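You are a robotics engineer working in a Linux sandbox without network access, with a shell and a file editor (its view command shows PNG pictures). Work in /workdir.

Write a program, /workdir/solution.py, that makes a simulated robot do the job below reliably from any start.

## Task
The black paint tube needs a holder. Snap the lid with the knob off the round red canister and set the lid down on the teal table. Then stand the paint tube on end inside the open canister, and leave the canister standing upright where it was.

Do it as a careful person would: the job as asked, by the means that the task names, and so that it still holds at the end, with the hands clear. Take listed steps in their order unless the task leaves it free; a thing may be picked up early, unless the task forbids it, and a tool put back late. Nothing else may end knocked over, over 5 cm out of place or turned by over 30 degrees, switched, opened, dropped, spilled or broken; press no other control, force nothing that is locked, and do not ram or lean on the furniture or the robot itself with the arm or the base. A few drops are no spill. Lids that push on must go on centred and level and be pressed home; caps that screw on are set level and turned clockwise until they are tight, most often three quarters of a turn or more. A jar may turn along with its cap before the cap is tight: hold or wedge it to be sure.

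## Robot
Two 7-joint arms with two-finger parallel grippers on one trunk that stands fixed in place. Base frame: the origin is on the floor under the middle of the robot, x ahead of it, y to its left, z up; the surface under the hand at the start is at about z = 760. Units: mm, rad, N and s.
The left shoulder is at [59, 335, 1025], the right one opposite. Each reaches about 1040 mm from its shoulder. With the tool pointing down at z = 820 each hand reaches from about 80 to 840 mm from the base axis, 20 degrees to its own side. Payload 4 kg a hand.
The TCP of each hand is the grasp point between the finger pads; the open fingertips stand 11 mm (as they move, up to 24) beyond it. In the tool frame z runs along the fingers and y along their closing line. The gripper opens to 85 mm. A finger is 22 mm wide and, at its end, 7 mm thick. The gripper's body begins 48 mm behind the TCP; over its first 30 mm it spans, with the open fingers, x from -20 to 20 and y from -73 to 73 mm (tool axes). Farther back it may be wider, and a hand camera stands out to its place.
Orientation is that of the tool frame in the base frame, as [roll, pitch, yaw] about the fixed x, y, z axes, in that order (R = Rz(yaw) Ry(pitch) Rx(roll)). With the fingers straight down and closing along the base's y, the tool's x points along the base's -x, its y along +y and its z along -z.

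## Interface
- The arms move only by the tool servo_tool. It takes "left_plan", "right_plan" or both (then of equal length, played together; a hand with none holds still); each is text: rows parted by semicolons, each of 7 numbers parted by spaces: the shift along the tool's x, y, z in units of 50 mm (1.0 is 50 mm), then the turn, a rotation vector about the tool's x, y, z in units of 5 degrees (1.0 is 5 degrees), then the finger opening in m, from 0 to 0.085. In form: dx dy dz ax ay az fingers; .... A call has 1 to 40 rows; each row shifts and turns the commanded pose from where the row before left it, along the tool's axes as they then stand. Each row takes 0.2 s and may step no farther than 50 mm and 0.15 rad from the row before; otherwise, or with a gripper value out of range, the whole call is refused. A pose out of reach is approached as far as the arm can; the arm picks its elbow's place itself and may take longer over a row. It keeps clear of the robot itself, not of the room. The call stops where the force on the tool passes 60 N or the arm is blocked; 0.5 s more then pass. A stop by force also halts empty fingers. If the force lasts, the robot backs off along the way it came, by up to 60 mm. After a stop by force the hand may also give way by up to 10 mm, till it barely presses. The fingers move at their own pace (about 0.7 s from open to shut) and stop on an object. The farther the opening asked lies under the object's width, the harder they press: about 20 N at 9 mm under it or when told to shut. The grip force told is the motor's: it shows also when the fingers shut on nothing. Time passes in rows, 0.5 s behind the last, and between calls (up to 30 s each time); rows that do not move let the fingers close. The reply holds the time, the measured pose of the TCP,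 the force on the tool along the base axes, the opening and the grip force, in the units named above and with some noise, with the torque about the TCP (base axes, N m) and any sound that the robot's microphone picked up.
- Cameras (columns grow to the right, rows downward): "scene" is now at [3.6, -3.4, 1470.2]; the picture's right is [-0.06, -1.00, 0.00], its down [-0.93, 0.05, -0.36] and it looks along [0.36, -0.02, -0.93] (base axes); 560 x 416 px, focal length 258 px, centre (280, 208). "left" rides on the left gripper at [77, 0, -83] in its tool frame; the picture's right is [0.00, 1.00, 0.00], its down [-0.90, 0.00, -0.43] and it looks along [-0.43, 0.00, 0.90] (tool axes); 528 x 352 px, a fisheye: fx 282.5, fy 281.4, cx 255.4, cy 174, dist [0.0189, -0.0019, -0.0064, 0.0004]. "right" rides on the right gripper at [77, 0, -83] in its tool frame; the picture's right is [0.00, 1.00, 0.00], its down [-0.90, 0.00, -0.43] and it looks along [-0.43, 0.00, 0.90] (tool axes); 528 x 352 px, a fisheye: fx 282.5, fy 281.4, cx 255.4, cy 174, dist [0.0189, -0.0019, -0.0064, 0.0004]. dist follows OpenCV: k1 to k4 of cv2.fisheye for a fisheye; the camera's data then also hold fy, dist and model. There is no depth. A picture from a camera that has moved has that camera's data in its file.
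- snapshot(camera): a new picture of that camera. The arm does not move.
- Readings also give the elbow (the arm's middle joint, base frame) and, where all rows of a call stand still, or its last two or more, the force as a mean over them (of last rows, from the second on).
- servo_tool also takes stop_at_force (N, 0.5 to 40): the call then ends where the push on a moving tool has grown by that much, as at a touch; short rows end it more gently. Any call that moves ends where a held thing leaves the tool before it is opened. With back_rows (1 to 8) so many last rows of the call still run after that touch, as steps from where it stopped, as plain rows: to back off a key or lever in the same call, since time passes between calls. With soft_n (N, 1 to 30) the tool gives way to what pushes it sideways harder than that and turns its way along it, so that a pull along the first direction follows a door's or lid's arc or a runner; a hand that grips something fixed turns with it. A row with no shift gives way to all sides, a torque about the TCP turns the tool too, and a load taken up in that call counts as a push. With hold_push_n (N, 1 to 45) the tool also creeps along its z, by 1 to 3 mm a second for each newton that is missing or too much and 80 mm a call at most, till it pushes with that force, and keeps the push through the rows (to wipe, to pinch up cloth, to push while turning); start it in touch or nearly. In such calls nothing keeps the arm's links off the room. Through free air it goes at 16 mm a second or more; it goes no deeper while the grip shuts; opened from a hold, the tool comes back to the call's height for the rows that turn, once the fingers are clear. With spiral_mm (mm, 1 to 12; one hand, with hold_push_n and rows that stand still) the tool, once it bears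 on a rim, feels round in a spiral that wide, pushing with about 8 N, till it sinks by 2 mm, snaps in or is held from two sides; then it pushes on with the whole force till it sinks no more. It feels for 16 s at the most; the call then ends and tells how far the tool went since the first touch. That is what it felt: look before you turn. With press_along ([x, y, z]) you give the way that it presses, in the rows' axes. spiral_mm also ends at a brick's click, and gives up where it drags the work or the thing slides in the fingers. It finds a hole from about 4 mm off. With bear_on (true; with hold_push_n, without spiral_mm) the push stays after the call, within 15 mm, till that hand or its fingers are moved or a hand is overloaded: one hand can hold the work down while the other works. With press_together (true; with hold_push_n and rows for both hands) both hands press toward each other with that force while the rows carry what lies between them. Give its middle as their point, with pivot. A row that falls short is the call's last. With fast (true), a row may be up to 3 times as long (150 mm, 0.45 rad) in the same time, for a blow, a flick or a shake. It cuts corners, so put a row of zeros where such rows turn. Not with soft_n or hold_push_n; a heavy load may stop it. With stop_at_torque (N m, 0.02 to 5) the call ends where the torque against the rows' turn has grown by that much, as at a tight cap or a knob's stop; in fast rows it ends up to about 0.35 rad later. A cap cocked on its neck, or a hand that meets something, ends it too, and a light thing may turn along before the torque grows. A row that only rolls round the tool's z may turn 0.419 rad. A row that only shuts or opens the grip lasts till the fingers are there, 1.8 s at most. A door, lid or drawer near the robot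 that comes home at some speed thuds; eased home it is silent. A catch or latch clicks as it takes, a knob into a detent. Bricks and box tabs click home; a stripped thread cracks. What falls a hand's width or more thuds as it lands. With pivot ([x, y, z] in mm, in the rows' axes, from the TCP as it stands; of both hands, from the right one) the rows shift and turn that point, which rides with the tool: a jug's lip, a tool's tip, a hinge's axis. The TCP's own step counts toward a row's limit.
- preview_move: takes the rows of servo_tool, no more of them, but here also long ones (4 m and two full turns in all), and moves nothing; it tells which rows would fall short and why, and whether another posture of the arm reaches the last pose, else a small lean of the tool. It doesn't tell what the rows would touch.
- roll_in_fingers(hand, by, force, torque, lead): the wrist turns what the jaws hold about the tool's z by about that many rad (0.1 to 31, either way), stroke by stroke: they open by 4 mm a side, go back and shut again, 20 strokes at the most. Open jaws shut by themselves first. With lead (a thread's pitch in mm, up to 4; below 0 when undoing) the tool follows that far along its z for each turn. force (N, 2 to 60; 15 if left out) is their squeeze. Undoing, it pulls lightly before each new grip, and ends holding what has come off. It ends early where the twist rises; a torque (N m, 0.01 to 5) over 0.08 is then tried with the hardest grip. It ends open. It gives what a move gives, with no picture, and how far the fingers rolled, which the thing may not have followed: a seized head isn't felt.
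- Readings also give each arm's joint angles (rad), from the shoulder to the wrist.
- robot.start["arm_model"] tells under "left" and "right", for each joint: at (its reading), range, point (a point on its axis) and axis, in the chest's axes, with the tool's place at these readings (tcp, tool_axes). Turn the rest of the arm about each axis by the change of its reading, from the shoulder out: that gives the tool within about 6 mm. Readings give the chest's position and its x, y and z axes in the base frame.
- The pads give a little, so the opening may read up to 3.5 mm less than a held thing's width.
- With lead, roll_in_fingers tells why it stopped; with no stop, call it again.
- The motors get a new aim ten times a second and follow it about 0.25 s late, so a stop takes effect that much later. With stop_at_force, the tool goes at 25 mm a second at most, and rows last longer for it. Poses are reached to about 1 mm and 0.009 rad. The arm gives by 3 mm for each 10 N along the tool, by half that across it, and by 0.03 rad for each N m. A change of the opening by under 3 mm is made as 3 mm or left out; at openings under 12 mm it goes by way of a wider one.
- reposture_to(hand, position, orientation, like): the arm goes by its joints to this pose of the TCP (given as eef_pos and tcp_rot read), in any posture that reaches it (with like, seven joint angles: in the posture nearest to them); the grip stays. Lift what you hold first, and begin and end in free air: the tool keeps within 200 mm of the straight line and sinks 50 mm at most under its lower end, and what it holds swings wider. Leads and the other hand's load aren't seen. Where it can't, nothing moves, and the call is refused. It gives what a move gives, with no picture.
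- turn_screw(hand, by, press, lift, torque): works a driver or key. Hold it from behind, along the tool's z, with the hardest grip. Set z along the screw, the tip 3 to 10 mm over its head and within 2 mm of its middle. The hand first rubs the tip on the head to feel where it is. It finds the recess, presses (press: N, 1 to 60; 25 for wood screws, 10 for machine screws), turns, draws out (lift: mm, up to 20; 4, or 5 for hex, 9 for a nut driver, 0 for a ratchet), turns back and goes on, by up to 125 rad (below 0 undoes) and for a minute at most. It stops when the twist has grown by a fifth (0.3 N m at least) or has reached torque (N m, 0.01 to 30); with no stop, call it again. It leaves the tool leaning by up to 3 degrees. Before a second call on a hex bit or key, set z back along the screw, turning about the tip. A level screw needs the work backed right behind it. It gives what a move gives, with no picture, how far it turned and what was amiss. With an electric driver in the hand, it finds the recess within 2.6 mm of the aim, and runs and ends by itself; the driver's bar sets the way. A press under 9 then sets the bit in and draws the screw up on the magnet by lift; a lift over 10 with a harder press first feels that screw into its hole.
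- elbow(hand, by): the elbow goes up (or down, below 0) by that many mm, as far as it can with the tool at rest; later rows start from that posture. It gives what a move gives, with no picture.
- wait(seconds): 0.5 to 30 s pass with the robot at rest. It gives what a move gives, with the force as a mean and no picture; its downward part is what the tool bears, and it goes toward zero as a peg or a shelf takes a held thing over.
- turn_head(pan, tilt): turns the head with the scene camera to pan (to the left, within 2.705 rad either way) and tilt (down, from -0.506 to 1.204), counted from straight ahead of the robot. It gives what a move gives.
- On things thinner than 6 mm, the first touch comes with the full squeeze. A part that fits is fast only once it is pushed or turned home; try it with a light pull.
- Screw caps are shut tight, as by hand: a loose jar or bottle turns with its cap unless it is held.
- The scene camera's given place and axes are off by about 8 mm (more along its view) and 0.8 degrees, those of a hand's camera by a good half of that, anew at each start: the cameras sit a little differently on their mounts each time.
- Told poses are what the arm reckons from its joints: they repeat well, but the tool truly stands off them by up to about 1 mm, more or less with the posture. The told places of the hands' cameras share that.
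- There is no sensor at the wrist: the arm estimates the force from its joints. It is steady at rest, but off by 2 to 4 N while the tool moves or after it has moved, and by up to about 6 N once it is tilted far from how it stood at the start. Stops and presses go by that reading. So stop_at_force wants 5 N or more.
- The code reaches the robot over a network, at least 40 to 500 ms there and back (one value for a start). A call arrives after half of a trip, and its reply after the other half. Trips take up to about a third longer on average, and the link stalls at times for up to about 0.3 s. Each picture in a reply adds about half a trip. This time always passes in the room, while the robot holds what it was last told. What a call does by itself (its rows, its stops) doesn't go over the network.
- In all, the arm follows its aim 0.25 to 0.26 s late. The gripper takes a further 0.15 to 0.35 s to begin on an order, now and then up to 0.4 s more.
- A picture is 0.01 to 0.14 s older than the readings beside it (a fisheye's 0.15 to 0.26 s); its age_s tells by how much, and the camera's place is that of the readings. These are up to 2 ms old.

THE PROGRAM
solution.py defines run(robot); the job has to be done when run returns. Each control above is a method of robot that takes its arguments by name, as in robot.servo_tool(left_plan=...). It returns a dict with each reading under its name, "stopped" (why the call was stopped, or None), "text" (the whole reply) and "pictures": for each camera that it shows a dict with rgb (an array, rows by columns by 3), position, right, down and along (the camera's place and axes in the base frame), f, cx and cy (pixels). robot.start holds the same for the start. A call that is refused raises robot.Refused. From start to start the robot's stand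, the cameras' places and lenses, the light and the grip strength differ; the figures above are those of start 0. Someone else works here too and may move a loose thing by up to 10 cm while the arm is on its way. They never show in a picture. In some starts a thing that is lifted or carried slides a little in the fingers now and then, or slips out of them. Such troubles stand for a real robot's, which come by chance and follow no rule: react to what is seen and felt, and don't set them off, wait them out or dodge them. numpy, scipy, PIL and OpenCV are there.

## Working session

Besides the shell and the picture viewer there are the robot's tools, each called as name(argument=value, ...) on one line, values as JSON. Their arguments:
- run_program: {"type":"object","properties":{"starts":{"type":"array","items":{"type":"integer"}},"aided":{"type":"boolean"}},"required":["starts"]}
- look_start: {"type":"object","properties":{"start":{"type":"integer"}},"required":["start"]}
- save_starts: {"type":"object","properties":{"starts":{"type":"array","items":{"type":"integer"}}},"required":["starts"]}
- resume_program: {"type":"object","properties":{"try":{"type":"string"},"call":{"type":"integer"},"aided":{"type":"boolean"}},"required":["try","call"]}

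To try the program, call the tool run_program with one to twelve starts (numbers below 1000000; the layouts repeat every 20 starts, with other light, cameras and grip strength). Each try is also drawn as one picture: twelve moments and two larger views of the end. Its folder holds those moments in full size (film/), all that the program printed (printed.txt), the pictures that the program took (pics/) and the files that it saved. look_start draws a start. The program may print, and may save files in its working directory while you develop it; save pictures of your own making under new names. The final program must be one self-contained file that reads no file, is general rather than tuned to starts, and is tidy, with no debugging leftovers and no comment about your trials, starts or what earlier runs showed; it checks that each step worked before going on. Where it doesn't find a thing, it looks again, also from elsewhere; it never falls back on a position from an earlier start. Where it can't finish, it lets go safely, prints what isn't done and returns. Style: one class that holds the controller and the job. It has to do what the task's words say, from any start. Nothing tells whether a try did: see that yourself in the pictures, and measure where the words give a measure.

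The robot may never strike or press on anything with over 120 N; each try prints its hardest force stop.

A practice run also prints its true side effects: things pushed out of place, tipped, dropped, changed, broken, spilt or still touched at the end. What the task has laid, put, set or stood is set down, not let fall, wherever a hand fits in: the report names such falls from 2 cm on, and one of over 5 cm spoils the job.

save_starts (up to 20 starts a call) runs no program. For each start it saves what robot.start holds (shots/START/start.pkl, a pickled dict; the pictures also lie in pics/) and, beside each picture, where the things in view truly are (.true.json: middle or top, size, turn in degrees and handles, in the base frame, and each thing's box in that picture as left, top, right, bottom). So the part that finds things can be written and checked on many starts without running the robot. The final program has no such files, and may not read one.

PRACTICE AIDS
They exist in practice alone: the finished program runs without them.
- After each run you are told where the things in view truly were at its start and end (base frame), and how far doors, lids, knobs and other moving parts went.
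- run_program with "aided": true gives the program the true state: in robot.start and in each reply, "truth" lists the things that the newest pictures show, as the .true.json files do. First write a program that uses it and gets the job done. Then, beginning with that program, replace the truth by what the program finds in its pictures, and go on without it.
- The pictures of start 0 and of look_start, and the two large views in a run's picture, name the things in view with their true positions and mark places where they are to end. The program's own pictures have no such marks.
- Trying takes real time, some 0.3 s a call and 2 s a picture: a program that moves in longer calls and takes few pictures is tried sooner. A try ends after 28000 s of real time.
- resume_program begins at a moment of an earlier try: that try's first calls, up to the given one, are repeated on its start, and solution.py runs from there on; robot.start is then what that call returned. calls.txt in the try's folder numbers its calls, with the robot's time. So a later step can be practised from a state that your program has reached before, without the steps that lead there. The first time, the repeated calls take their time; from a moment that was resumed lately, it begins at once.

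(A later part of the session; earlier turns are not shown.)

View /workdir/v/a.png

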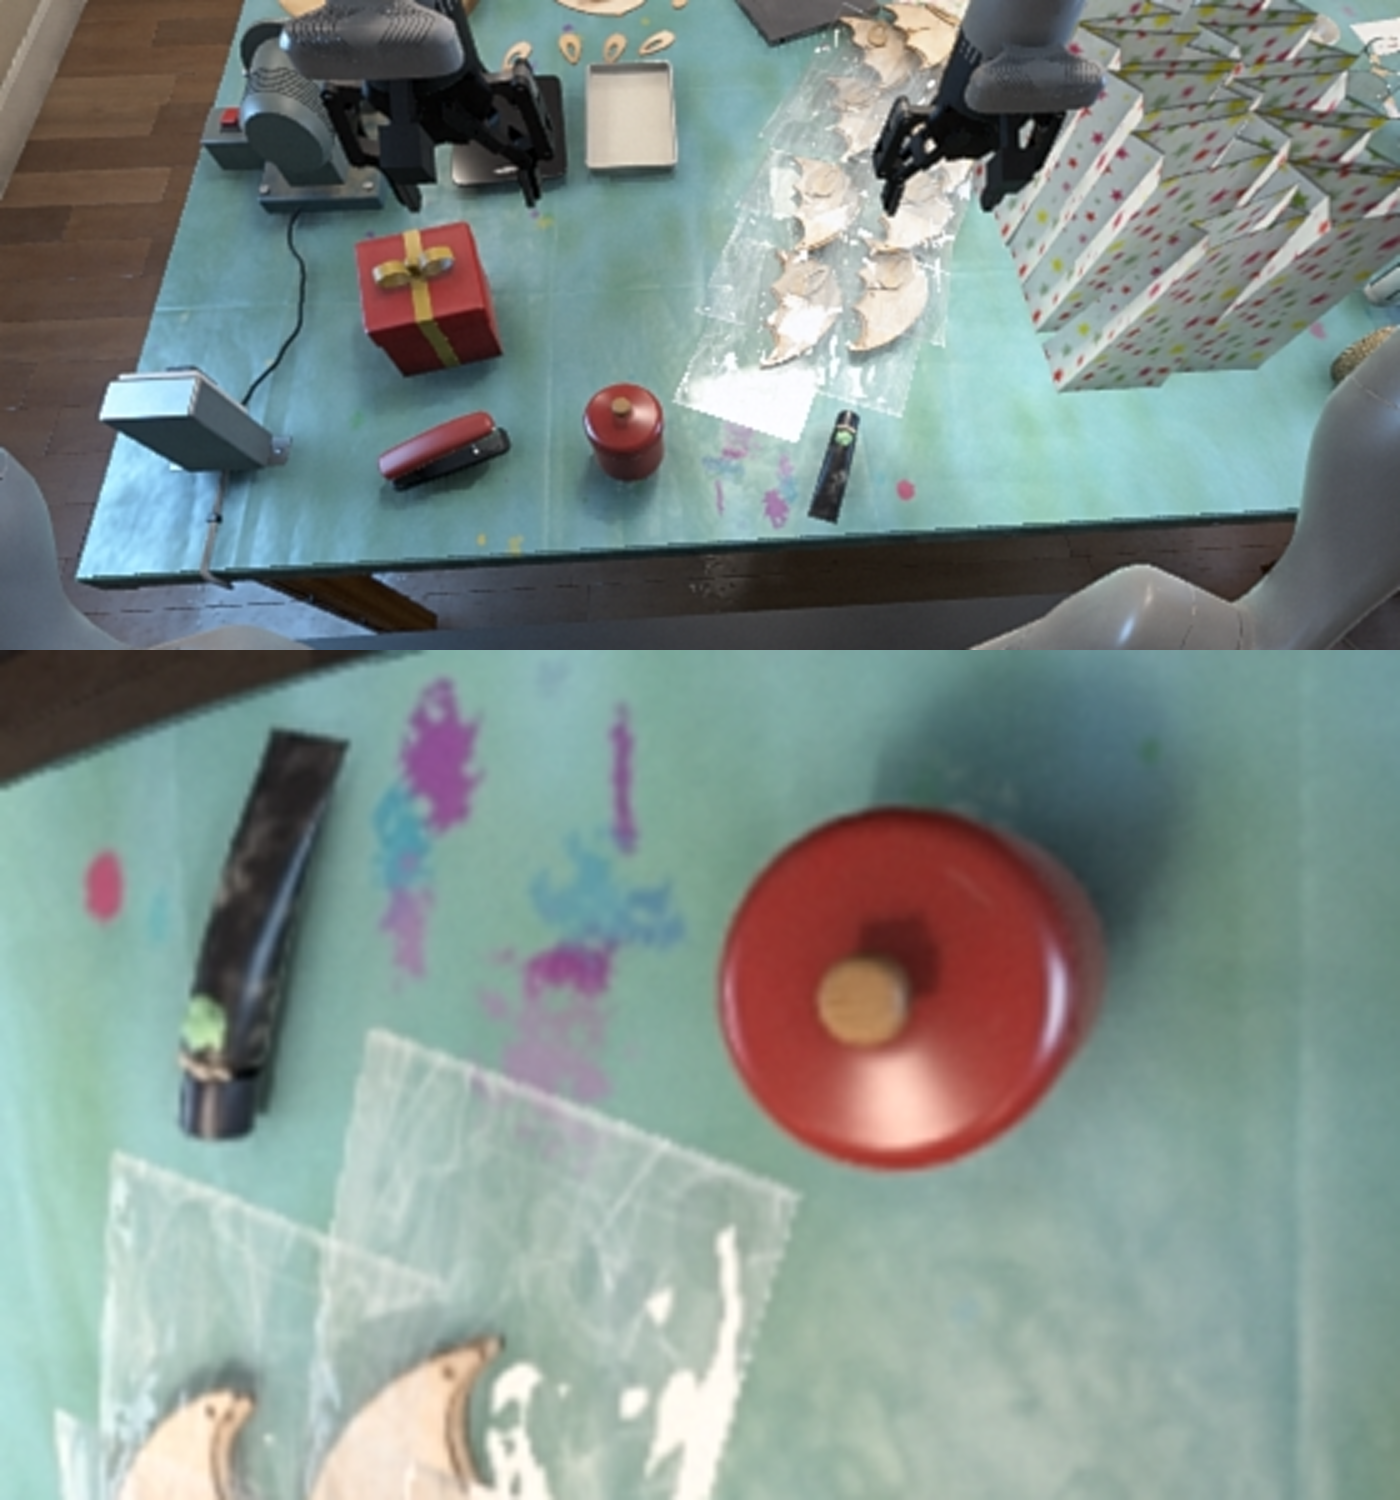

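```bash
cd /workdir; mkdir -p dev; cat > dev/base.py <<'EOF'
import numpy as np, cv2, pickle, time
from scipy.spatial.transform import Rotation as Rot
np.set_printoptions(precision=2, suppress=True, linewidth=160)
def unit(v):
    v=np.asarray(v,float); return v/np.linalg.norm(v)
def frame(z, x):
    z=unit(z); x=np.asarray(x,float); x=unit(x-z*(x@z)); return np.column_stack([x,np.cross(z,x),z])
def aim(heading, dip, cam_up=True):
    h=np.radians(heading); d=np.radians(dip)
    f=np.array([np.cos(h),np.sin(h),0]); u=np.array([0,0,1.])
    z=f*np.cos(d)-u*np.sin(d); x=f*np.sin(d)+u*np.cos(d)
    return frame(z, x if cam_up else -x)
class B:
    def __init__(s, robot):
        s.r=robot; s.st=robot.start; s.n=0
        s.gap={h:min(0.085,s.st[h+'_finger_gap']/1000) for h in('left','right')}
    def pose(s,h):
        return np.array(s.st[h+'_eef_pos']), Rot.from_euler('xyz',s.st[h+'_tcp_rot']).as_matrix()
    def rows(s,h,p1,R1=None,gap=None,step=45,turn=0.14,n=None,start=None):
        p0,R0=start or s.pose(h)
        if R1 is None: R1=R0
        if gap is not None: s.gap[h]=gap/1000
        w=Rot.from_matrix(R0.T@R1).as_rotvec(); d=np.asarray(p1,float)-p0
        n=n or max(1,int(np.ceil(max(np.linalg.norm(d)/step,np.linalg.norm(w)/turn))))
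        out=[]
        for i in range(n):
            R=R0@Rot.from_rotvec(w*i/n).as_matrix()
            out.append([*(R.T@d/n/50),*(np.degrees(w)/n/5),s.gap[h]])
        return out
    def txt(s,rows): return '; '.join(' '.join(f'{v:.5f}' for v in r) for r in rows)
    def move(s,h,p1,R1=None,gap=None,step=45,turn=0.14,**kw):
        rows=s.rows(h,p1,R1,gap,step,turn)
        for i in range(0,len(rows),40):
            s.st=s.r.servo_tool(**{h+'_plan':s.txt(rows[i:i+40])},**kw)
            if s.st['stopped']: break
        s.rep(h,p1,R1)
    def grip(s,h,gap):
        s.gap[h]=gap/1000
        s.st=s.r.servo_tool(**{h+'_plan':s.txt([[0]*6+[s.gap[h]]]+[[0]*6+[s.gap[h]]]*2)})
        s.rep(h)
    def rep(s,h,p1=None,R1=None):
        p,R=s.pose(h)
        e='' if p1 is None else f'err {p-np.array(p1)}'
        if R1 is not None: e+=f' rot {np.degrees(Rot.from_matrix(R@R1.T).as_rotvec())}'
        print(f"t={s.st['clock']:.1f}",h,p,e,'F',s.st[h+'_force'],'M',s.st[h+'_moment'],'gap',s.st[h+'_finger_gap'],s.st[h+'_grip_force'],'q',s.st[h+'_joint angles'],'stop',s.st['stopped'],list(s.st.get('pictures',{})))
    def repo(s,h,p,R,like=None):
        kw={} if like is None else {'like':list(like)}
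        s.st=s.r.reposture_to(hand=h,position=list(map(float,p)),orientation=Rot.from_matrix(R).as_euler('xyz').tolist(),**kw)
        s.rep(h,p,R)
    def snap(s,c,name=None):
        r=s.r.snapshot(camera=c); s.n+=1
        pickle.dump(r,open(f'{name or s.n}.pkl','wb'))
        if 'clock' in r: s.st=r
        return r
    def truth(s,name):
        for t in s.st.get('truth',[]):
            if t['name']==name: return t
EOF
cat > dev/kin.py <<'EOF'
import numpy as np, pickle
from scipy.spatial.transform import Rotation as Rot
from scipy.optimize import least_squares
D=pickle.load(open('/workdir/shots/0/start.pkl','rb'))
def fk(h,q,full=False):
    m=D['arm_model'][h]; R=np.eye(3); t=np.zeros(3); pts=[]
    for a,p,ax,qi in zip(m['at'],m['point'],m['axis'],q):
        p=np.array(p); ax=np.array(ax); ax=ax/np.linalg.norm(ax)
        pts.append(R@p+t+[0,0,1024.8])
        Ri=Rot.from_rotvec(ax*(qi-a)).as_matrix()
        t=t+R@(p-Ri@p); R=R@Ri
    P=R@np.array(m['tcp'])+t+[0,0,1024.8]; A=R@np.array(m['tool_axes']).T
    return (P,A,pts) if full else (P,A)
def ik(h,p,R,q0,w=0.5):
    m=D['arm_model'][h]; lo,hi=np.array(m['range']).T
    q0=np.clip(q0,lo+1e-3,hi-1e-3)
    def f(q):
        P,A=fk(h,q); return np.r_[P-p,300*Rot.from_matrix(A@R.T).as_rotvec(),w*(q-q0)]
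    r=least_squares(f,q0,bounds=(lo,hi)); return r.x,np.linalg.norm(r.fun[:6])
EOF
cat > dev/e1.py <<'EOF'
def run(robot):
    b=B(robot)
    print(robot.start['truth'][:2])
    c=np.array([370,60,800.]); t=np.array([329,-190,775.])
    D=frame([0,0,-1],[-1,0,0])
    b.move('left',[400,60,950],D); r=b.snap('left','can_top'); print(r.keys()); print(r['text'])
    b.move('right',[370,-190,880],D); b.snap('right','tube_top')
    b.move('right',[350,-190,830],D); b.snap('right','tube_top2')
    b.move('right',[400,-250,1000],D)
    b.move('left',[350,200,1000],D)
    b.move('left',[350,200,1000],aim(-90,90))
    b.move('left',[350,200,950],aim(-90,30)); b.snap('left','can_s1')
    b.move('left',[370,170,860],aim(-90,30)); b.snap('left','can_s2')
    b.snap('scene')
    b.move('left',[350,200,1000],aim(-90,30))
    b.move('right',[370,-100,1000],aim(90,90))
    b.move('right',[370,-100,950],aim(90,20)); b.snap('right','can_s3')
    b.move('right',[370,-60,850],aim(90,15)); b.snap('right','can_s4')
    b.snap('scene')
EOF
cat dev/base.py dev/e1.py > solution.py
```

```text
(no output)
```

run_program(starts=[0], aided=true)

```text
start 0: the program ran to its end; ended at 26 s after 21 calls; force stops 0; side effects: none; picture: runs/002_start0/film.png
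truly, at the start (base frame, mm): canister middle [370.0, 60.0, 800.0], turned 90.0 degrees; paint tube middle [329.0, -190.0, 775.0], turned 160.0 degrees; oval tin top [370.0, 60.0, 764.0], turned 90.0 degrees; craft kit in cellophane middle [554.0, -258.0, 768.0], turned 68.0 degrees; lid middle [370.0, 60.0, 848.0], turned 90.0 degrees; craft kit in cellophane middle [535.0, -131.0, 765.0], turned 66.0 degrees; box lid middle [570.0, 300.0, 857.0], turned 102.0 degrees; stapler arm middle [369.0, 281.0, 801.0], turned to -0.0 degrees (shut 0.0, open 9.0); paper gift bag middle [558.0, -556.0, 874.0]; paper gift bag middle [462.0, -564.0, 874.0]; craft kit in cellophane middle [677.0, -320.0, 773.0], turned 75.0 degrees; gift box middle [570.0, 300.0, 808.0], turned 102.0 degrees; craft kit in cellophane middle [691.0, -177.0, 771.0], turned 66.0 degrees; stapler middle [370.0, 280.0, 776.0], turned 110.0 degrees; paper gift bag middle [637.0, -558.0, 874.0]; paper gift bag middle [707.0, -552.0, 874.0]
truly, at the end (base frame, mm): canister middle [370.0, 60.0, 800.0], turned 90.0 degrees; paint tube middle [329.0, -190.0, 775.0], turned 160.0 degrees; lid middle [370.0, 60.0, 848.0], turned 90.0 degrees; stapler arm middle [369.0, 281.0, 801.0], turned to -0.0 degrees (shut 0.0, open 9.0); craft kit in cellophane middle [535.0, -131.0, 765.0], turned 66.0 degrees; stapler middle [370.0, 280.0, 776.0], turned 110.0 degrees; box lid middle [570.0, 300.0, 857.0], turned 102.0 degrees; craft kit in cellophane middle [554.0, -258.0, 768.0], turned 68.0 degrees; gift box middle [570.0, 300.0, 808.0], turned 102.0 degrees; disc sander plug middle [432.0, 550.0, 845.0], turned 90.0 degrees; craft kit in cellophane middle [691.0, -177.0, 771.0], turned 66.0 degrees
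truly, parts that move: stapler arm turns from 0 (shut) to 9 (open) degrees: -0 at the start, -0 to -0 on the way, -0 at the end
': [758.0, 793.0]}]
t=1.4 left [399.7  59.6 949.4] err [-0.3 -0.4 -0.6] rot [0.21 0.   0.09] F [0.4, 1.4, -0.1] M [-0.06, 0.04, -0.22] gap 85.2 0.2 q [0.068, 0.569, -0.934, 1.669, 0.492, 1.162, 2.009] stop None []
dict_keys(['stopped', 'text', 'taken', 'truth', 'pictures'])
taken
t=3.4 right [ 369.4 -190.   880.3] err [-0.6  0.   0.3] rot [-0.21 -0.11 -0.02] F [-2.1, -1.3, 0.2] M [0.09, -0.21, -0.02] gap 85.2 0.1 q [-0.356, 0.572, -1.101, 2.075, 0.667, 0.902, 2.014] stop None []
t=4.8 right [ 350.2 -189.8  830.2] err [0.2 0.2 0.2] rot [ 0.38  0.11 -0.03] F [-1.5, -0.2, -0.1] M [-0.04, -0.18, -0.14] gap 85.2 0.0 q [-0.257, 0.628, -0.979, 2.192, 0.801, 0.737, 1.869] stop None []
t=7.0 right [ 399.8 -249.2  999.4] err [-0.2  0.8 -0.6] rot [ 0.02  0.11 -0.02] F [-2.1, 1.0, 0.9] M [-0.15, -0.19, 0.01] gap 85.2 0.0 q [-0.737, 0.454, -1.351, 1.822, 0.464, 1.251, 2.395] stop None []
t=8.5 left [350.1 199.8 999.6] err [ 0.1 -0.2 -0.4] rot [-0.21 -0.17  0.09] F [-0.8, -0.7, -0.1] M [0.24, -0.19, 0.05] gap 85.2 0.0 q [-0.574, 0.223, -1.162, 1.911, 0.223, 1.145, 2.468] stop None []
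t=11.6 left [ 350.   199.7 1000.4] err [ 0.  -0.3  0.4] rot [ 0.12  0.21 -0.3 ] F [-1.6, 2.2, -0.8] M [-0.19, -0.26, 0.07] gap 85.2 0.1 q [-0.314, 0.147, -0.822, 1.909, 0.119, 1.14, 1.023] stop None []
t=13.9 left [349.9 200.  949.7] err [-0.1  0.  -0.3] rot [-0.22 -0.1   0.11] F [-3.5, -0.2, -0.7] M [-0.39, -0.25, 0.79] gap 85.2 0.1 q [-1.173, 0.817, -1.075, 2.229, -0.492, 0.754, 2.162] stop None []
t=15.6 left [370.3 170.8 859.2] err [ 0.3  0.8 -0.8] rot [ 0.13 -0.05 -0.1 ] F [-2.6, -0.3, -0.5] M [-0.31, -0.15, 0.69] gap 85.2 0.1 q [-0.981, 1.082, -0.955, 2.234, -0.438, 0.468, 2.246] stop None []
t=17.8 left [ 350.1  199.8 1000.4] err [ 0.1 -0.2  0.4] rot [ 0.53 -0.1  -0.01] F [-2.5, 0.3, -1.5] M [-0.56, -0.24, 0.58] gap 85.2 0.0 q [-1.25, 0.681, -1.173, 2.176, -0.532, 0.897, 2.079] stop None []
t=20.9 right [ 369.9 -100.2  999.5] err [-0.1 -0.2 -0.5] rot [-0.11  0.21  0.13] F [-2.4, -1.8, -0.1] M [0.4, -0.45, -0.1] gap 85.2 0.1 q [0.009, 0.346, -0.836, 1.723, 0.272, 1.199, 0.656] stop None []
t=23.4 right [ 370.7 -100.4  951. ] err [ 0.7 -0.4  1. ] rot [ 0.3  -0.34 -0.48] F [-1.4, -1.0, 3.1] M [-0.43, 0.03, -0.29] gap 85.2 0.1 q [-0.99, 1.218, -1.319, 2.274, -0.264, 0.332, 1.848] stop None []
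t=25.0 right [369.9 -59.9 848.1] err [-0.1  0.1 -1.9] rot [0.12 0.29 0.29] F [-1.7, 0.8, 2.1] M [-0.27, 0.03, -0.33] gap 85.2 0.0 q [-0.864, 1.592, -1.136, 2.238, -0.098, 0.155, 2.002] stop None []
```

```bash
cd /workdir; ls -R runs/002_start0; cat runs/002_start0/calls.txt | cut -c1-200; cat > dev/mont.py <<'EOF'
import sys,cv2,numpy as np
out=sys.argv[1]; cols=int(sys.argv[2]); sc=float(sys.argv[3])
ims=[cv2.imread(f) for f in sys.argv[4:]]
H=max(i.shape[0] for i in ims); W=max(i.shape[1] for i in ims)
L=[]
for f,i in zip(sys.argv[4:],ims):
    c=np.zeros((H,W,3),np.uint8); c[:i.shape[0],:i.shape[1]]=i
    c=cv2.resize(c,None,fx=sc,fy=sc,interpolation=cv2.INTER_CUBIC if sc>1 else cv2.INTER_AREA)
    cv2.putText(c,'/'.join(f.split('/')[1::2]),(3,14),0,0.45,(0,255,255),1); L.append(c)
while len(L)%cols: L.append(L[0]*0)
cv2.imwrite(out,np.vstack([np.hstack(L[i:i+cols]) for i in range(0,len(L),cols)]))
EOF
python3 dev/mont.py v/a.png 3 1.2 runs/002_start0/pics/*.png
```

```text
runs/002_start0:
6.pkl
9.pkl
calls.txt
can_s1.pkl
can_s2.pkl
can_s3.pkl
can_s4.pkl
can_top.pkl
film
film.png
pics
printed.txt
solution.py
tube_top.pkl
tube_top2.pkl

runs/002_start0/film:
00_0s.png
01_5s.png
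02_5s.png
03_12s.png
04_12s.png
05_16s.png
06_16s.png
07_23s.png
08_23s.png
09_25s.png
10_25s.png
11_26s.png

runs/002_start0/pics:
000_left.json
000_left.png
000_right.json
000_right.png
000_scene.json
000_scene.png
002_left.json
002_left.png
004_right.json
004_right.png
006_right.json
006_right.png
013_left.json
013_left.png
015_left.json
015_left.png
016_scene.json
016_scene.png
021_right.json
021_right.png
023_right.json
023_right.png
024_scene.json
024_scene.png
1 1.4 s servo_tool
2 1.6 s snapshot
3 3.4 s servo_tool
4 3.6 s snapshot
5 4.8 s servo_tool
6 5.0 s snapshot
7 7.0 s servo_tool
8 8.5 s servo_tool
9 11.6 s servo_tool
10 13.9 s servo_tool
11 14.1 s snapshot
12 15.6 s servo_tool
13 15.8 s snapshot
14 16.1 s snapshot
15 17.8 s servo_tool
16 20.9 s servo_tool
17 23.4 s servo_tool
18 23.6 s snapshot
19 25.0 s servo_tool
20 25.2 s snapshot
21 25.5 s snapshot
```

View /workdir/v/a.png

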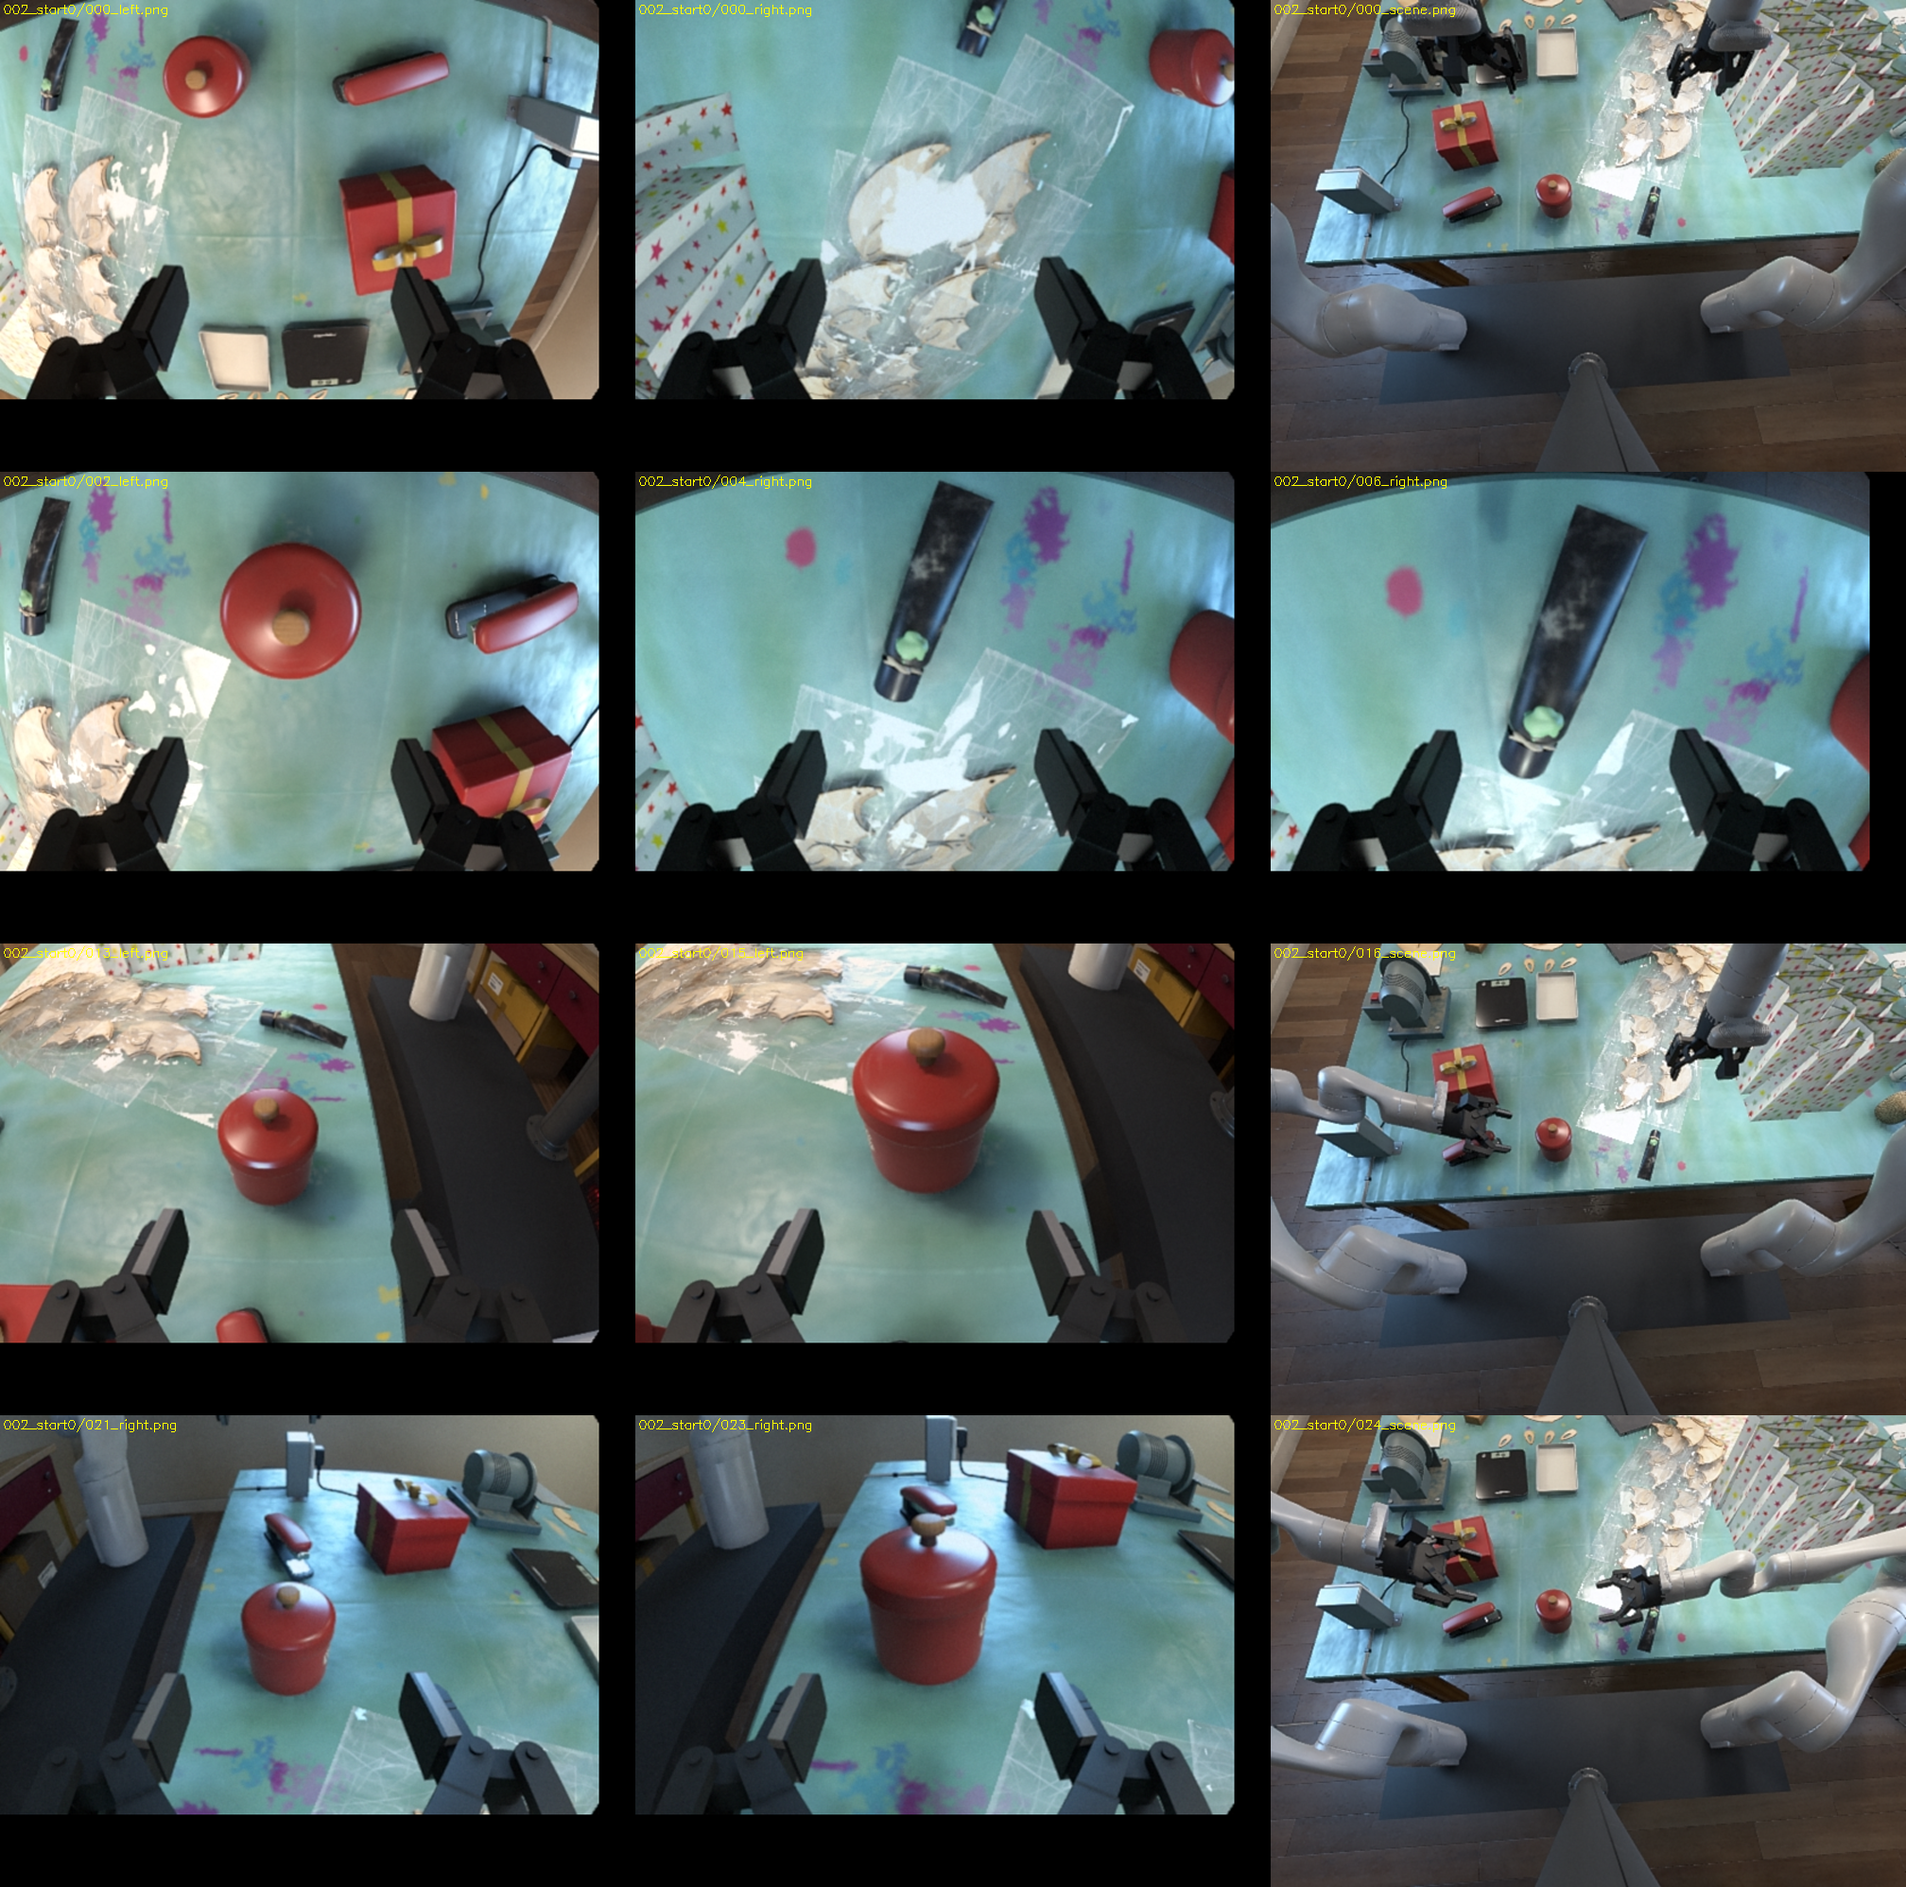

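```bash
cd /workdir; cat > dev/cam.py <<'EOF'
import numpy as np, cv2, json
def load(path):
    c=json.load(open(path[:-4]+'.json')); c={k:(np.array(v) if isinstance(v,list) else v) for k,v in c.items()}
    c['rgb']=cv2.imread(path)[:,:,::-1].copy(); return c
def project(c,P):
    d=np.asarray(P,float)-c['position']; x,y,z=d@c['right'],d@c['down'],d@c['along']
    if c.get('model')=='fisheye':
        r=np.hypot(x,y)+1e-9; t=np.arctan2(r,z); k=c['dist']; t2=t*t
        s=t*(1+t2*(k[0]+t2*(k[1]+t2*(k[2]+t2*k[3]))))/r
    else: s=1/z
    return np.stack([c['cx']+c['f']*x*s,c['cy']+c.get('fy',c['f'])*y*s],-1)
def ray(c,uv):
    uv=np.asarray(uv,float); x=(uv[...,0]-c['cx'])/c['f']; y=(uv[...,1]-c['cy'])/c.get('fy',c['f'])
    if c.get('model')=='fisheye':
        rd=np.hypot(x,y)+1e-9; t=rd.copy(); k=c['dist']
        for _ in range(8):
            t2=t*t; t=rd/(1+t2*(k[0]+t2*(k[1]+t2*(k[2]+t2*k[3]))))
        x,y,z=x/rd*np.sin(t),y/rd*np.sin(t),np.cos(t)
    else: z=np.ones_like(x)
    d=x[...,None]*c['right']+y[...,None]*c['down']+z[...,None]*c['along']
    return d/np.linalg.norm(d,axis=-1,keepdims=True)
def plane(c,o,u,v,ur,vr,res):
    U,V=np.meshgrid(np.arange(*ur,res),np.arange(*vr,res))
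    P=np.asarray(o,float)+U[...,None]*np.asarray(u,float)+V[...,None]*np.asarray(v,float)
    m=project(c,P).astype(np.float32)
    return cv2.remap(c['rgb'],m[...,0],m[...,1],cv2.INTER_CUBIC)
def grid(im,ur,vr,res,step=10):
    im=np.ascontiguousarray(im[:,:,::-1]); o=im.copy()
    for u in range(int(np.ceil(ur[0]/step))*step,ur[1],step):
        x=int((u-ur[0])/res); cv2.line(o,(x,0),(x,9999),(255,255,255),1); cv2.putText(im,str(u),(x,10),0,0.35,(0,255,255))
    for v in range(int(np.ceil(vr[0]/step))*step,vr[1],step):
        y=int((v-vr[0])/res); cv2.line(o,(0,y),(9999,y),(255,255,255),1); cv2.putText(im,str(v),(0,y),0,0.35,(0,255,255))
    return cv2.addWeighted(im,0.75,o,0.25,0)
EOF
cat > /tmp/a.py <<'EOF'
import sys; sys.path.insert(0,'dev')
from cam import *
ims=[]
for f in ['023_right','015_left']:
    c=load(f'runs/002_start0/pics/{f}.png')
    d=np.array([370,60,0])-c['position']; d[2]=0; d/=np.linalg.norm(d); u=np.array([d[1],-d[0],0])
    ur,vr=(-60,60),(-130,30)
    ims.append(grid(plane(c,[370,60,760],u,[0,0,-1],ur,vr,0.25),ur,vr,0.25))
c=load('runs/002_start0/pics/006_right.png'); a=np.radians(-20); ax=np.array([np.cos(a),np.sin(a),0]); n=np.array([-ax[1],ax[0],0])
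ur,vr=(-35,35),(-80,80)
ims.append(grid(plane(c,[329,-190,775],n,ax,ur,vr,0.25),ur,vr,0.25))
c=load('runs/002_start0/pics/015_left.png')
ims.append(grid(plane(c,[329,-190,760],[0,0,1],ax,(-20,50),vr,0.25),(-20,50),vr,0.25))
cv2.imwrite('v/a.png',np.hstack(ims))
EOF
python3 /tmp/a.py
```

```text
(no output)
```

View /workdir/v/a.png

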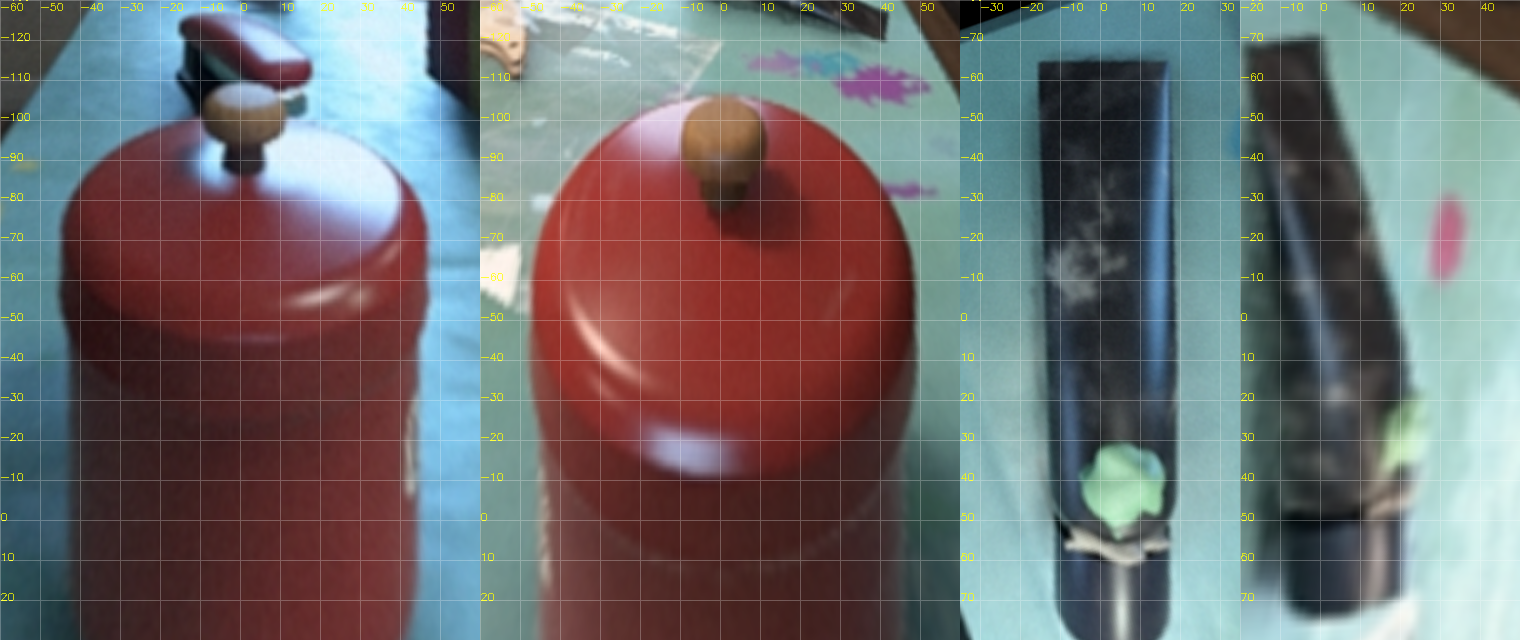

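```bash
cd /workdir; cat > dev/e2.py <<'EOF'
def run(robot):
    b=B(robot)
    c=np.array(b.truth('canister')['centre']); 
    H=aim(90,20); f=np.array([0,1,0.])
    K=aim(90,90)
    print(K)
    b.move('left',[c[0],c[1]+120,1020],K)
    b.move('right',[c[0],c[1]-120,950],aim(90,60))
    print(b.st['right_elbow'])
    b.move('right',c-f*100+[0,0,30],H)
    print(b.st['right_elbow'])
    b.st=robot.elbow(hand='right',by=200); b.rep('right'); print(b.st['text'])
    b.snap('right')
    b.move('right',c-f*60+[0,0,-2],H)
    b.snap('right')
    b.move('right',c-f*27+[0,0,-2],H,stop_at_force=8)
    b.snap('right'); print(b.truth('canister'))
    b.grip('right',0)
    b.snap('right'); print(b.truth('canister'))
    c=np.array(b.truth('canister')['centre']); 
    b.move('left',[c[0],c[1],930],K,gap=50)
    b.snap('left')
    b.move('left',[c[0],c[1],876],K,stop_at_force=8)
    b.snap('left'); b.snap('right'); b.snap('scene')
    b.grip('left',0); b.rep('right')
    b.snap('left'); b.snap('right')
    for i in range(8):
        p,R=b.pose('left')
        b.move('left',p+[0,0,3]); b.rep('right')
    b.snap('right'); print(b.truth('canister'),b.truth('lid'))
EOF
cat dev/base.py dev/e2.py > solution.py
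```

```text
(no output)
```

run_program(starts=[0], aided=true)

```text
start 0: the program ran to its end; ended at 33 s after 29 calls; force stops 0; side effects: oval tin is still touched; oval tin/cap is still touched; picture: runs/003_start0/film.png
truly, at the start (base frame, mm): canister middle [370.0, 60.0, 800.0], turned 90.0 degrees; paint tube middle [329.0, -190.0, 775.0], turned 160.0 degrees; oval tin top [370.0, 60.0, 764.0], turned 90.0 degrees; craft kit in cellophane middle [554.0, -258.0, 768.0], turned 68.0 degrees; lid middle [370.0, 60.0, 848.0], turned 90.0 degrees; craft kit in cellophane middle [535.0, -131.0, 765.0], turned 66.0 degrees; box lid middle [570.0, 300.0, 857.0], turned 102.0 degrees; stapler arm middle [369.0, 281.0, 801.0], turned to -0.0 degrees (shut 0.0, open 9.0); paper gift bag middle [558.0, -556.0, 874.0]; paper gift bag middle [462.0, -564.0, 874.0]; craft kit in cellophane middle [677.0, -320.0, 773.0], turned 75.0 degrees; gift box middle [570.0, 300.0, 808.0], turned 102.0 degrees; craft kit in cellophane middle [691.0, -177.0, 771.0], turned 66.0 degrees; stapler middle [370.0, 280.0, 776.0], turned 110.0 degrees; paper gift bag middle [637.0, -558.0, 874.0]; paper gift bag middle [707.0, -552.0, 874.0]
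truly, at the end (base frame, mm): canister middle [370.0, 61.0, 800.0], turned 90.0 degrees; paint tube middle [329.0, -190.0, 775.0], turned 160.0 degrees; oval tin top [370.0, 61.0, 764.0], turned 90.0 degrees; lid middle [370.0, 60.0, 871.0], turned 90.0 degrees; stapler arm middle [369.0, 281.0, 801.0], turned to -0.0 degrees (shut 0.0, open 9.0); stapler middle [370.0, 280.0, 776.0], turned 110.0 degrees; craft kit in cellophane middle [535.0, -131.0, 765.0], turned 66.0 degrees; box lid middle [570.0, 300.0, 857.0], turned 102.0 degrees; gift box middle [570.0, 300.0, 808.0], turned 102.0 degrees; craft kit in cellophane middle [554.0, -258.0, 768.0], turned 68.0 degrees; craft kit in cellophane middle [691.0, -177.0, 771.0], turned 66.0 degrees
truly, parts that move: stapler arm turns from 0 (shut) to 9 (open) degrees: -0 at the start, -0 to -0 on the way, -0 at the end
, 1.848, 1.215, 1.641, 2.869] stop None []
t=27.7 right [369.5  32.2 798. ]  F [-2.5, 0.4, 2.6] M [-0.49, -0.08, -0.44] gap 79.6 18.9 q [-0.602, 1.81, -1.255, 2.203, -0.852, -0.264, 2.787] stop None []
t=28.6 left [370.2  60.1 885.3] err [0.1 0.1 0.2] F [0.9, 1.5, -1.7] M [-0.25, 0.01, -0.11] gap 20.4 20.5 q [-0.047, 1.244, -1.745, 1.843, 1.21, 1.644, 2.873] stop None []
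t=28.6 right [369.5  32.2 798. ]  F [-2.5, 0.3, 2.7] M [-0.52, -0.12, -0.44] gap 79.6 19.9 q [-0.602, 1.81, -1.255, 2.203, -0.852, -0.264, 2.787] stop None []
t=29.5 left [370.2  60.  888.2] err [ 0.  -0.1 -0.1] F [0.7, 1.6, -1.7] M [-0.22, 0.02, -0.11] gap 20.4 20.2 q [-0.047, 1.239, -1.751, 1.84, 1.203, 1.648, 2.876] stop None []
t=29.5 right [369.5  32.2 798. ]  F [-2.6, 0.2, 2.8] M [-0.51, -0.11, -0.44] gap 79.6 19.1 q [-0.602, 1.81, -1.255, 2.203, -0.852, -0.264, 2.787] stop None []
t=30.4 left [370.1  60.  891.1] err [-0.1  0.  -0.1] F [-0.9, 0.1, -1.3] M [-0.02, -0.23, -0.13] gap 20.4 20.4 q [-0.047, 1.234, -1.752, 1.834, 1.197, 1.649, 2.878] stop None []
t=30.4 right [369.5  32.2 798. ]  F [-2.6, 0.4, 2.8] M [-0.5, -0.1, -0.45] gap 79.6 19.3 q [-0.602, 1.81, -1.255, 2.203, -0.852, -0.264, 2.787] stop None []
t=31.3 left [370.1  60.1 894.4] err [0.  0.1 0.3] F [-0.5, 0.5, -0.6] M [-0.06, -0.11, -0.15] gap 20.4 20.1 q [-0.047, 1.229, -1.758, 1.831, 1.19, 1.653, 2.882] stop None []
t=31.3 right [369.5  32.2 798. ]  F [-2.5, 0.4, 2.6] M [-0.5, -0.08, -0.44] gap 79.6 19.7 q [-0.602, 1.81, -1.255, 2.203, -0.852, -0.264, 2.787] stop None []
t=32.2 left [370.1  60.  897.8] err [ 0.  -0.1  0.4] F [0.4, 0.5, -1.1] M [-0.02, 0.02, -0.15] gap 20.4 20.0 q [-0.047, 1.222, -1.761, 1.826, 1.185, 1.656, 2.883] stop None []
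t=32.2 right [369.5  32.2 798. ]  F [-2.5, 0.4, 2.6] M [-0.48, -0.07, -0.43] gap 79.6 19.2 q [-0.602, 1.81, -1.255, 2.203, -0.852, -0.264, 2.787] stop None []
t=33.1 left [370.   60.  900.1] err [-0.1  0.  -0.7] F [0.7, 1.7, -1.7] M [-0.22, 0.02, -0.1] gap 20.4 19.6 q [-0.049, 1.218, -1.765, 1.822, 1.18, 1.66, 2.885] stop None []
t=33.1 right [369.5  32.2 798. ]  F [-2.6, 0.2, 2.8] M [-0.49, -0.1, -0.45] gap 79.6 19.5 q [-0.602, 1.81, -1.255, 2.203, -0.852, -0.264, 2.787] stop None []
{'name': 'canister', 'centre': [370.0, 61.0, 800.0], 'size': [86.0, 86.0, 80.0], 'yaw': 90.0, 'tilt': 0, 'foot_top_z': [760.0, 840.0]} {'name': 'lid', 'centre': [370.0, 60.0, 871.0], 'size': [91.0, 91.0, 44.0], 'yaw': 90.0, 'tilt': 0, 'foot_top_z': [849.0, 893.0], 'handles': [[370.0, 60.0, 889.0]]}
```

```bash
cd /workdir; cut -c1-230 runs/003_start0/printed.txt | head -48;  python3 dev/mont.py v/a.png 3 0.9 $(ls runs/003_start0/pics/*.png | tail -n +5)
```

```text
[[ 0.  1.  0.]
 [ 1. -0.  0.]
 [ 0.  0. -1.]]
t=3.0 left [ 369.8  180.1 1019.3] err [-0.2  0.1 -0.7] rot [-0.11 -0.09  0.01] F [-1.1, 0.1, 0.2] M [0.11, -0.17, 0.02] gap 85.2 0.2 q [-0.368, 1.082, -2.072, 1.796, 0.953, 1.883, 3.056] stop None []
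t=6.1 right [370.  -60.4 950.5] err [ 0.  -0.4  0.5] rot [-0.21 -0.08 -0.03] F [0.0, -0.5, 0.7] M [0.02, 0.05, -0.25] gap 85.2 0.1 q [-0.419, 0.424, -1.018, 2.056, -0.162, 0.59, 1.187] stop None []
[210.1, -406.0, 1410.9]
t=8.1 right [369.7 -39.7 830.1] err [-0.3  0.3  0.1] rot [0.3  0.11 0.08] F [-1.2, 1.4, 1.9] M [-0.44, 0.1, -0.38] gap 85.2 0.0 q [-0.766, 1.557, -1.126, 2.251, 0.108, 0.038, 1.756] stop None []
[356.9, -628.1, 1035.8]
t=11.8 right [369.7 -39.8 830.2]  F [-2.6, 0.4, 1.0] M [-0.32, -0.11, -0.59] gap 85.2 0.1 q [-0.735, 1.491, -1.061, 2.253, -1.166, 0.098, 3.014] stop None []
clock: 11.8
left_eef_pos: [369.8, 180.0, 1019.5]
left_tcp_rot: [3.14, 0.002, 1.571]
left_force: [-0.8, 0.9, -1.3]
left_moment: [-0.04, -0.13, 0.02]
left_finger_gap: 85.2
left_grip_force: 0.1
left_joint angles: [-0.37, 1.08, -2.07, 1.796, 0.953, 1.88, 3.058]
left_elbow: [398.0, 477.1, 1228.1]
right_eef_pos: [369.7, -39.8, 830.2]
right_tcp_rot: [-3.133, -1.225, 1.564]
right_force: [-2.6, 0.4, 1.0]
right_moment: [-0.32, -0.11, -0.59]
right_finger_gap: 85.2
right_grip_force: 0.1
right_joint angles: [-0.735, 1.491, -1.061, 2.253, -1.166, 0.098, 3.014]
right_elbow: [365.1, -618.0, 1064.1]
right hand out of reach, approached as far as the arm can: row 1
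chest position: [-0.2, -0.1, 1024.8]
chest axes: [[1.0, 0.0, 0.0], [0.0, 1.0, 0.0], [0.0, 0.0, 1.0]]
head pan, tilt: [-0.058, 1.201]
t=13.2 right [370.3   0.8 797.2] err [ 0.3  0.8 -0.8] rot [0.3  0.2  0.07] F [-2.8, -0.2, 1.3] M [-0.12, -0.1, -0.45] gap 85.2 0.0 q [-0.681, 1.733, -1.173, 2.208, -1.009, -0.134, 2.943] stop None []
t=15.5 right [369.4  32.5 797.8] err [-0.6 -0.5 -0.2] rot [-0.21 -0.25 -0.15] F [-2.6, 0.4, 2.7] M [-0.41, -0.09, -0.51] gap 85.2 0.0 q [-0.602, 1.808, -1.255, 2.201, -0.853, -0.264, 2.787] stop None []
{'name': 'canister', 'centre': [370.0, 60.0, 800.0], 'size': [86.0, 86.0, 80.0], 'yaw': 90.0, 'tilt': 0, 'foot_top_z': [760.0, 840.0]}
t=17.5 right [369.5  32.2 798. ]  F [-2.4, 0.6, 2.8] M [-0.44, -0.11, -0.48] gap 79.6 20.2 q [-0.602, 1.81, -1.255, 2.203, -0.853, -0.264, 2.787] stop None []
{'name': 'canister', 'centre': [370.0, 60.0, 800.0], 'size': [86.0, 86.0, 80.0], 'yaw': 90.0, 'tilt': 0, 'foot_top_z': [760.0, 840.0]}
t=19.5 left [369.6  59.7 929.4] err [-0.4 -0.3 -0.6] rot [ 0.11 -0.02  0.01] F [-0.3, 1.1, 1.2] M [-0.07, -0.09, 0.03] gap 50.4 0.1 q [-0.045, 1.176, -1.805, 1.775, 1.133, 1.703, 2.906] stop None []
t=22.6 left [369.8  60.  876.3] err [-0.2  0.   0.3] rot [ 0.   -0.02  0.01] F [-0.6, -0.1, -0.1] M [-0.04, -0.15, 0.04] gap 50.4 0.1 q [-0.047, 1.25, -1.724, 1.855, 1.218, 1.621, 2.871] stop None []
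t=25.3 left [369.9  59.9 876.5]  F [-0.9, -0.1, -0.1] M [-0.07, -0.2, 0.02] gap 21.2 19.7 q [-0.049, 1.248, -1.724, 1.855, 1.218, 1.621, 2.871] stop None []
t=25.3 right [369.6  32.2 798. ]  F [-2.1, 0.3, 2.5] M [-0.5, -0.09, -0.42] gap 79.6 19.5 q [-0.604, 1.81, -1.255, 2.203, -0.852, -0.264, 2.787] stop None []
t=26.8 left [369.8  60.1 878.8] err [-0.1  0.2 -0.7] F [-0.9, 1.0, -0.2] M [-0.18, -0.2, -0.08] gap 20.4 20.1 q [-0.045, 1.255, -1.738, 1.852, 1.22, 1.637, 2.868] stop None []
t=26.8 right [369.5  32.2 798. ]  F [-2.3, 0.3, 2.5] M [-0.49, -0.09, -0.43] gap 79.6 19.7 q [-0.602, 1.81, -1.255, 2.203, -0.852, -0.265, 2.787] stop None []
t=27.7 left [370.1  60.  882.1] err [ 0.3 -0.1  0.3] F [-1.6, 1.4, -0.3] M [-0.22, -0.31, -0.1] gap 20.4 19.3 q [-0.045, 1.25, -1.742, 1.848, 1.215, 1.641, 2.869] stop None []
t=27.7 right [369.5  32.2 798. ]  F [-2.5, 0.4, 2.6] M [-0.49, -0.08, -0.44] gap 79.6 18.9 q [-0.602, 1.81, -1.255, 2.203, -0.852, -0.264, 2.787] stop None []
t=28.6 left [370.2  60.1 885.3] err [0.1 0.1 0.2] F [0.9, 1.5, -1.7] M [-0.25, 0.01, -0.11] gap 20.4 20.5 q [-0.047, 1.244, -1.745, 1.843, 1.21, 1.644, 2.873] stop None []
t=28.6 right [369.5  32.2 798. ]  F [-2.5, 0.3, 2.7] M [-0.52, -0.12, -0.44] gap 79.6 19.9 q [-0.602, 1.81, -1.255, 2.203, -0.852, -0.264, 2.787] stop None []
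t=29.5 left [370.2  60.  888.2] err [ 0.  -0.1 -0.1] F [0.7, 1.6, -1.7] M [-0.22, 0.02, -0.11] gap 20.4 20.2 q [-0.047, 1.239, -1.751, 1.84, 1.203, 1.648, 2.876] stop None []
t=29.5 right [369.5  32.2 798. ]  F [-2.6, 0.2, 2.8] M [-0.51, -0.11, -0.44] gap 79.6 19.1 q [-0.602, 1.81, -1.255, 2.203, -0.852, -0.264, 2.787] stop None []
t=30.4 left [370.1  60.  891.1] err [-0.1  0.  -0.1] F [-0.9, 0.1, -1.3] M [-0.02, -0.23, -0.13] gap 20.4 20.4 q [-0.047, 1.234, -1.752, 1.834, 1.197, 1.649, 2.878] stop None []
```

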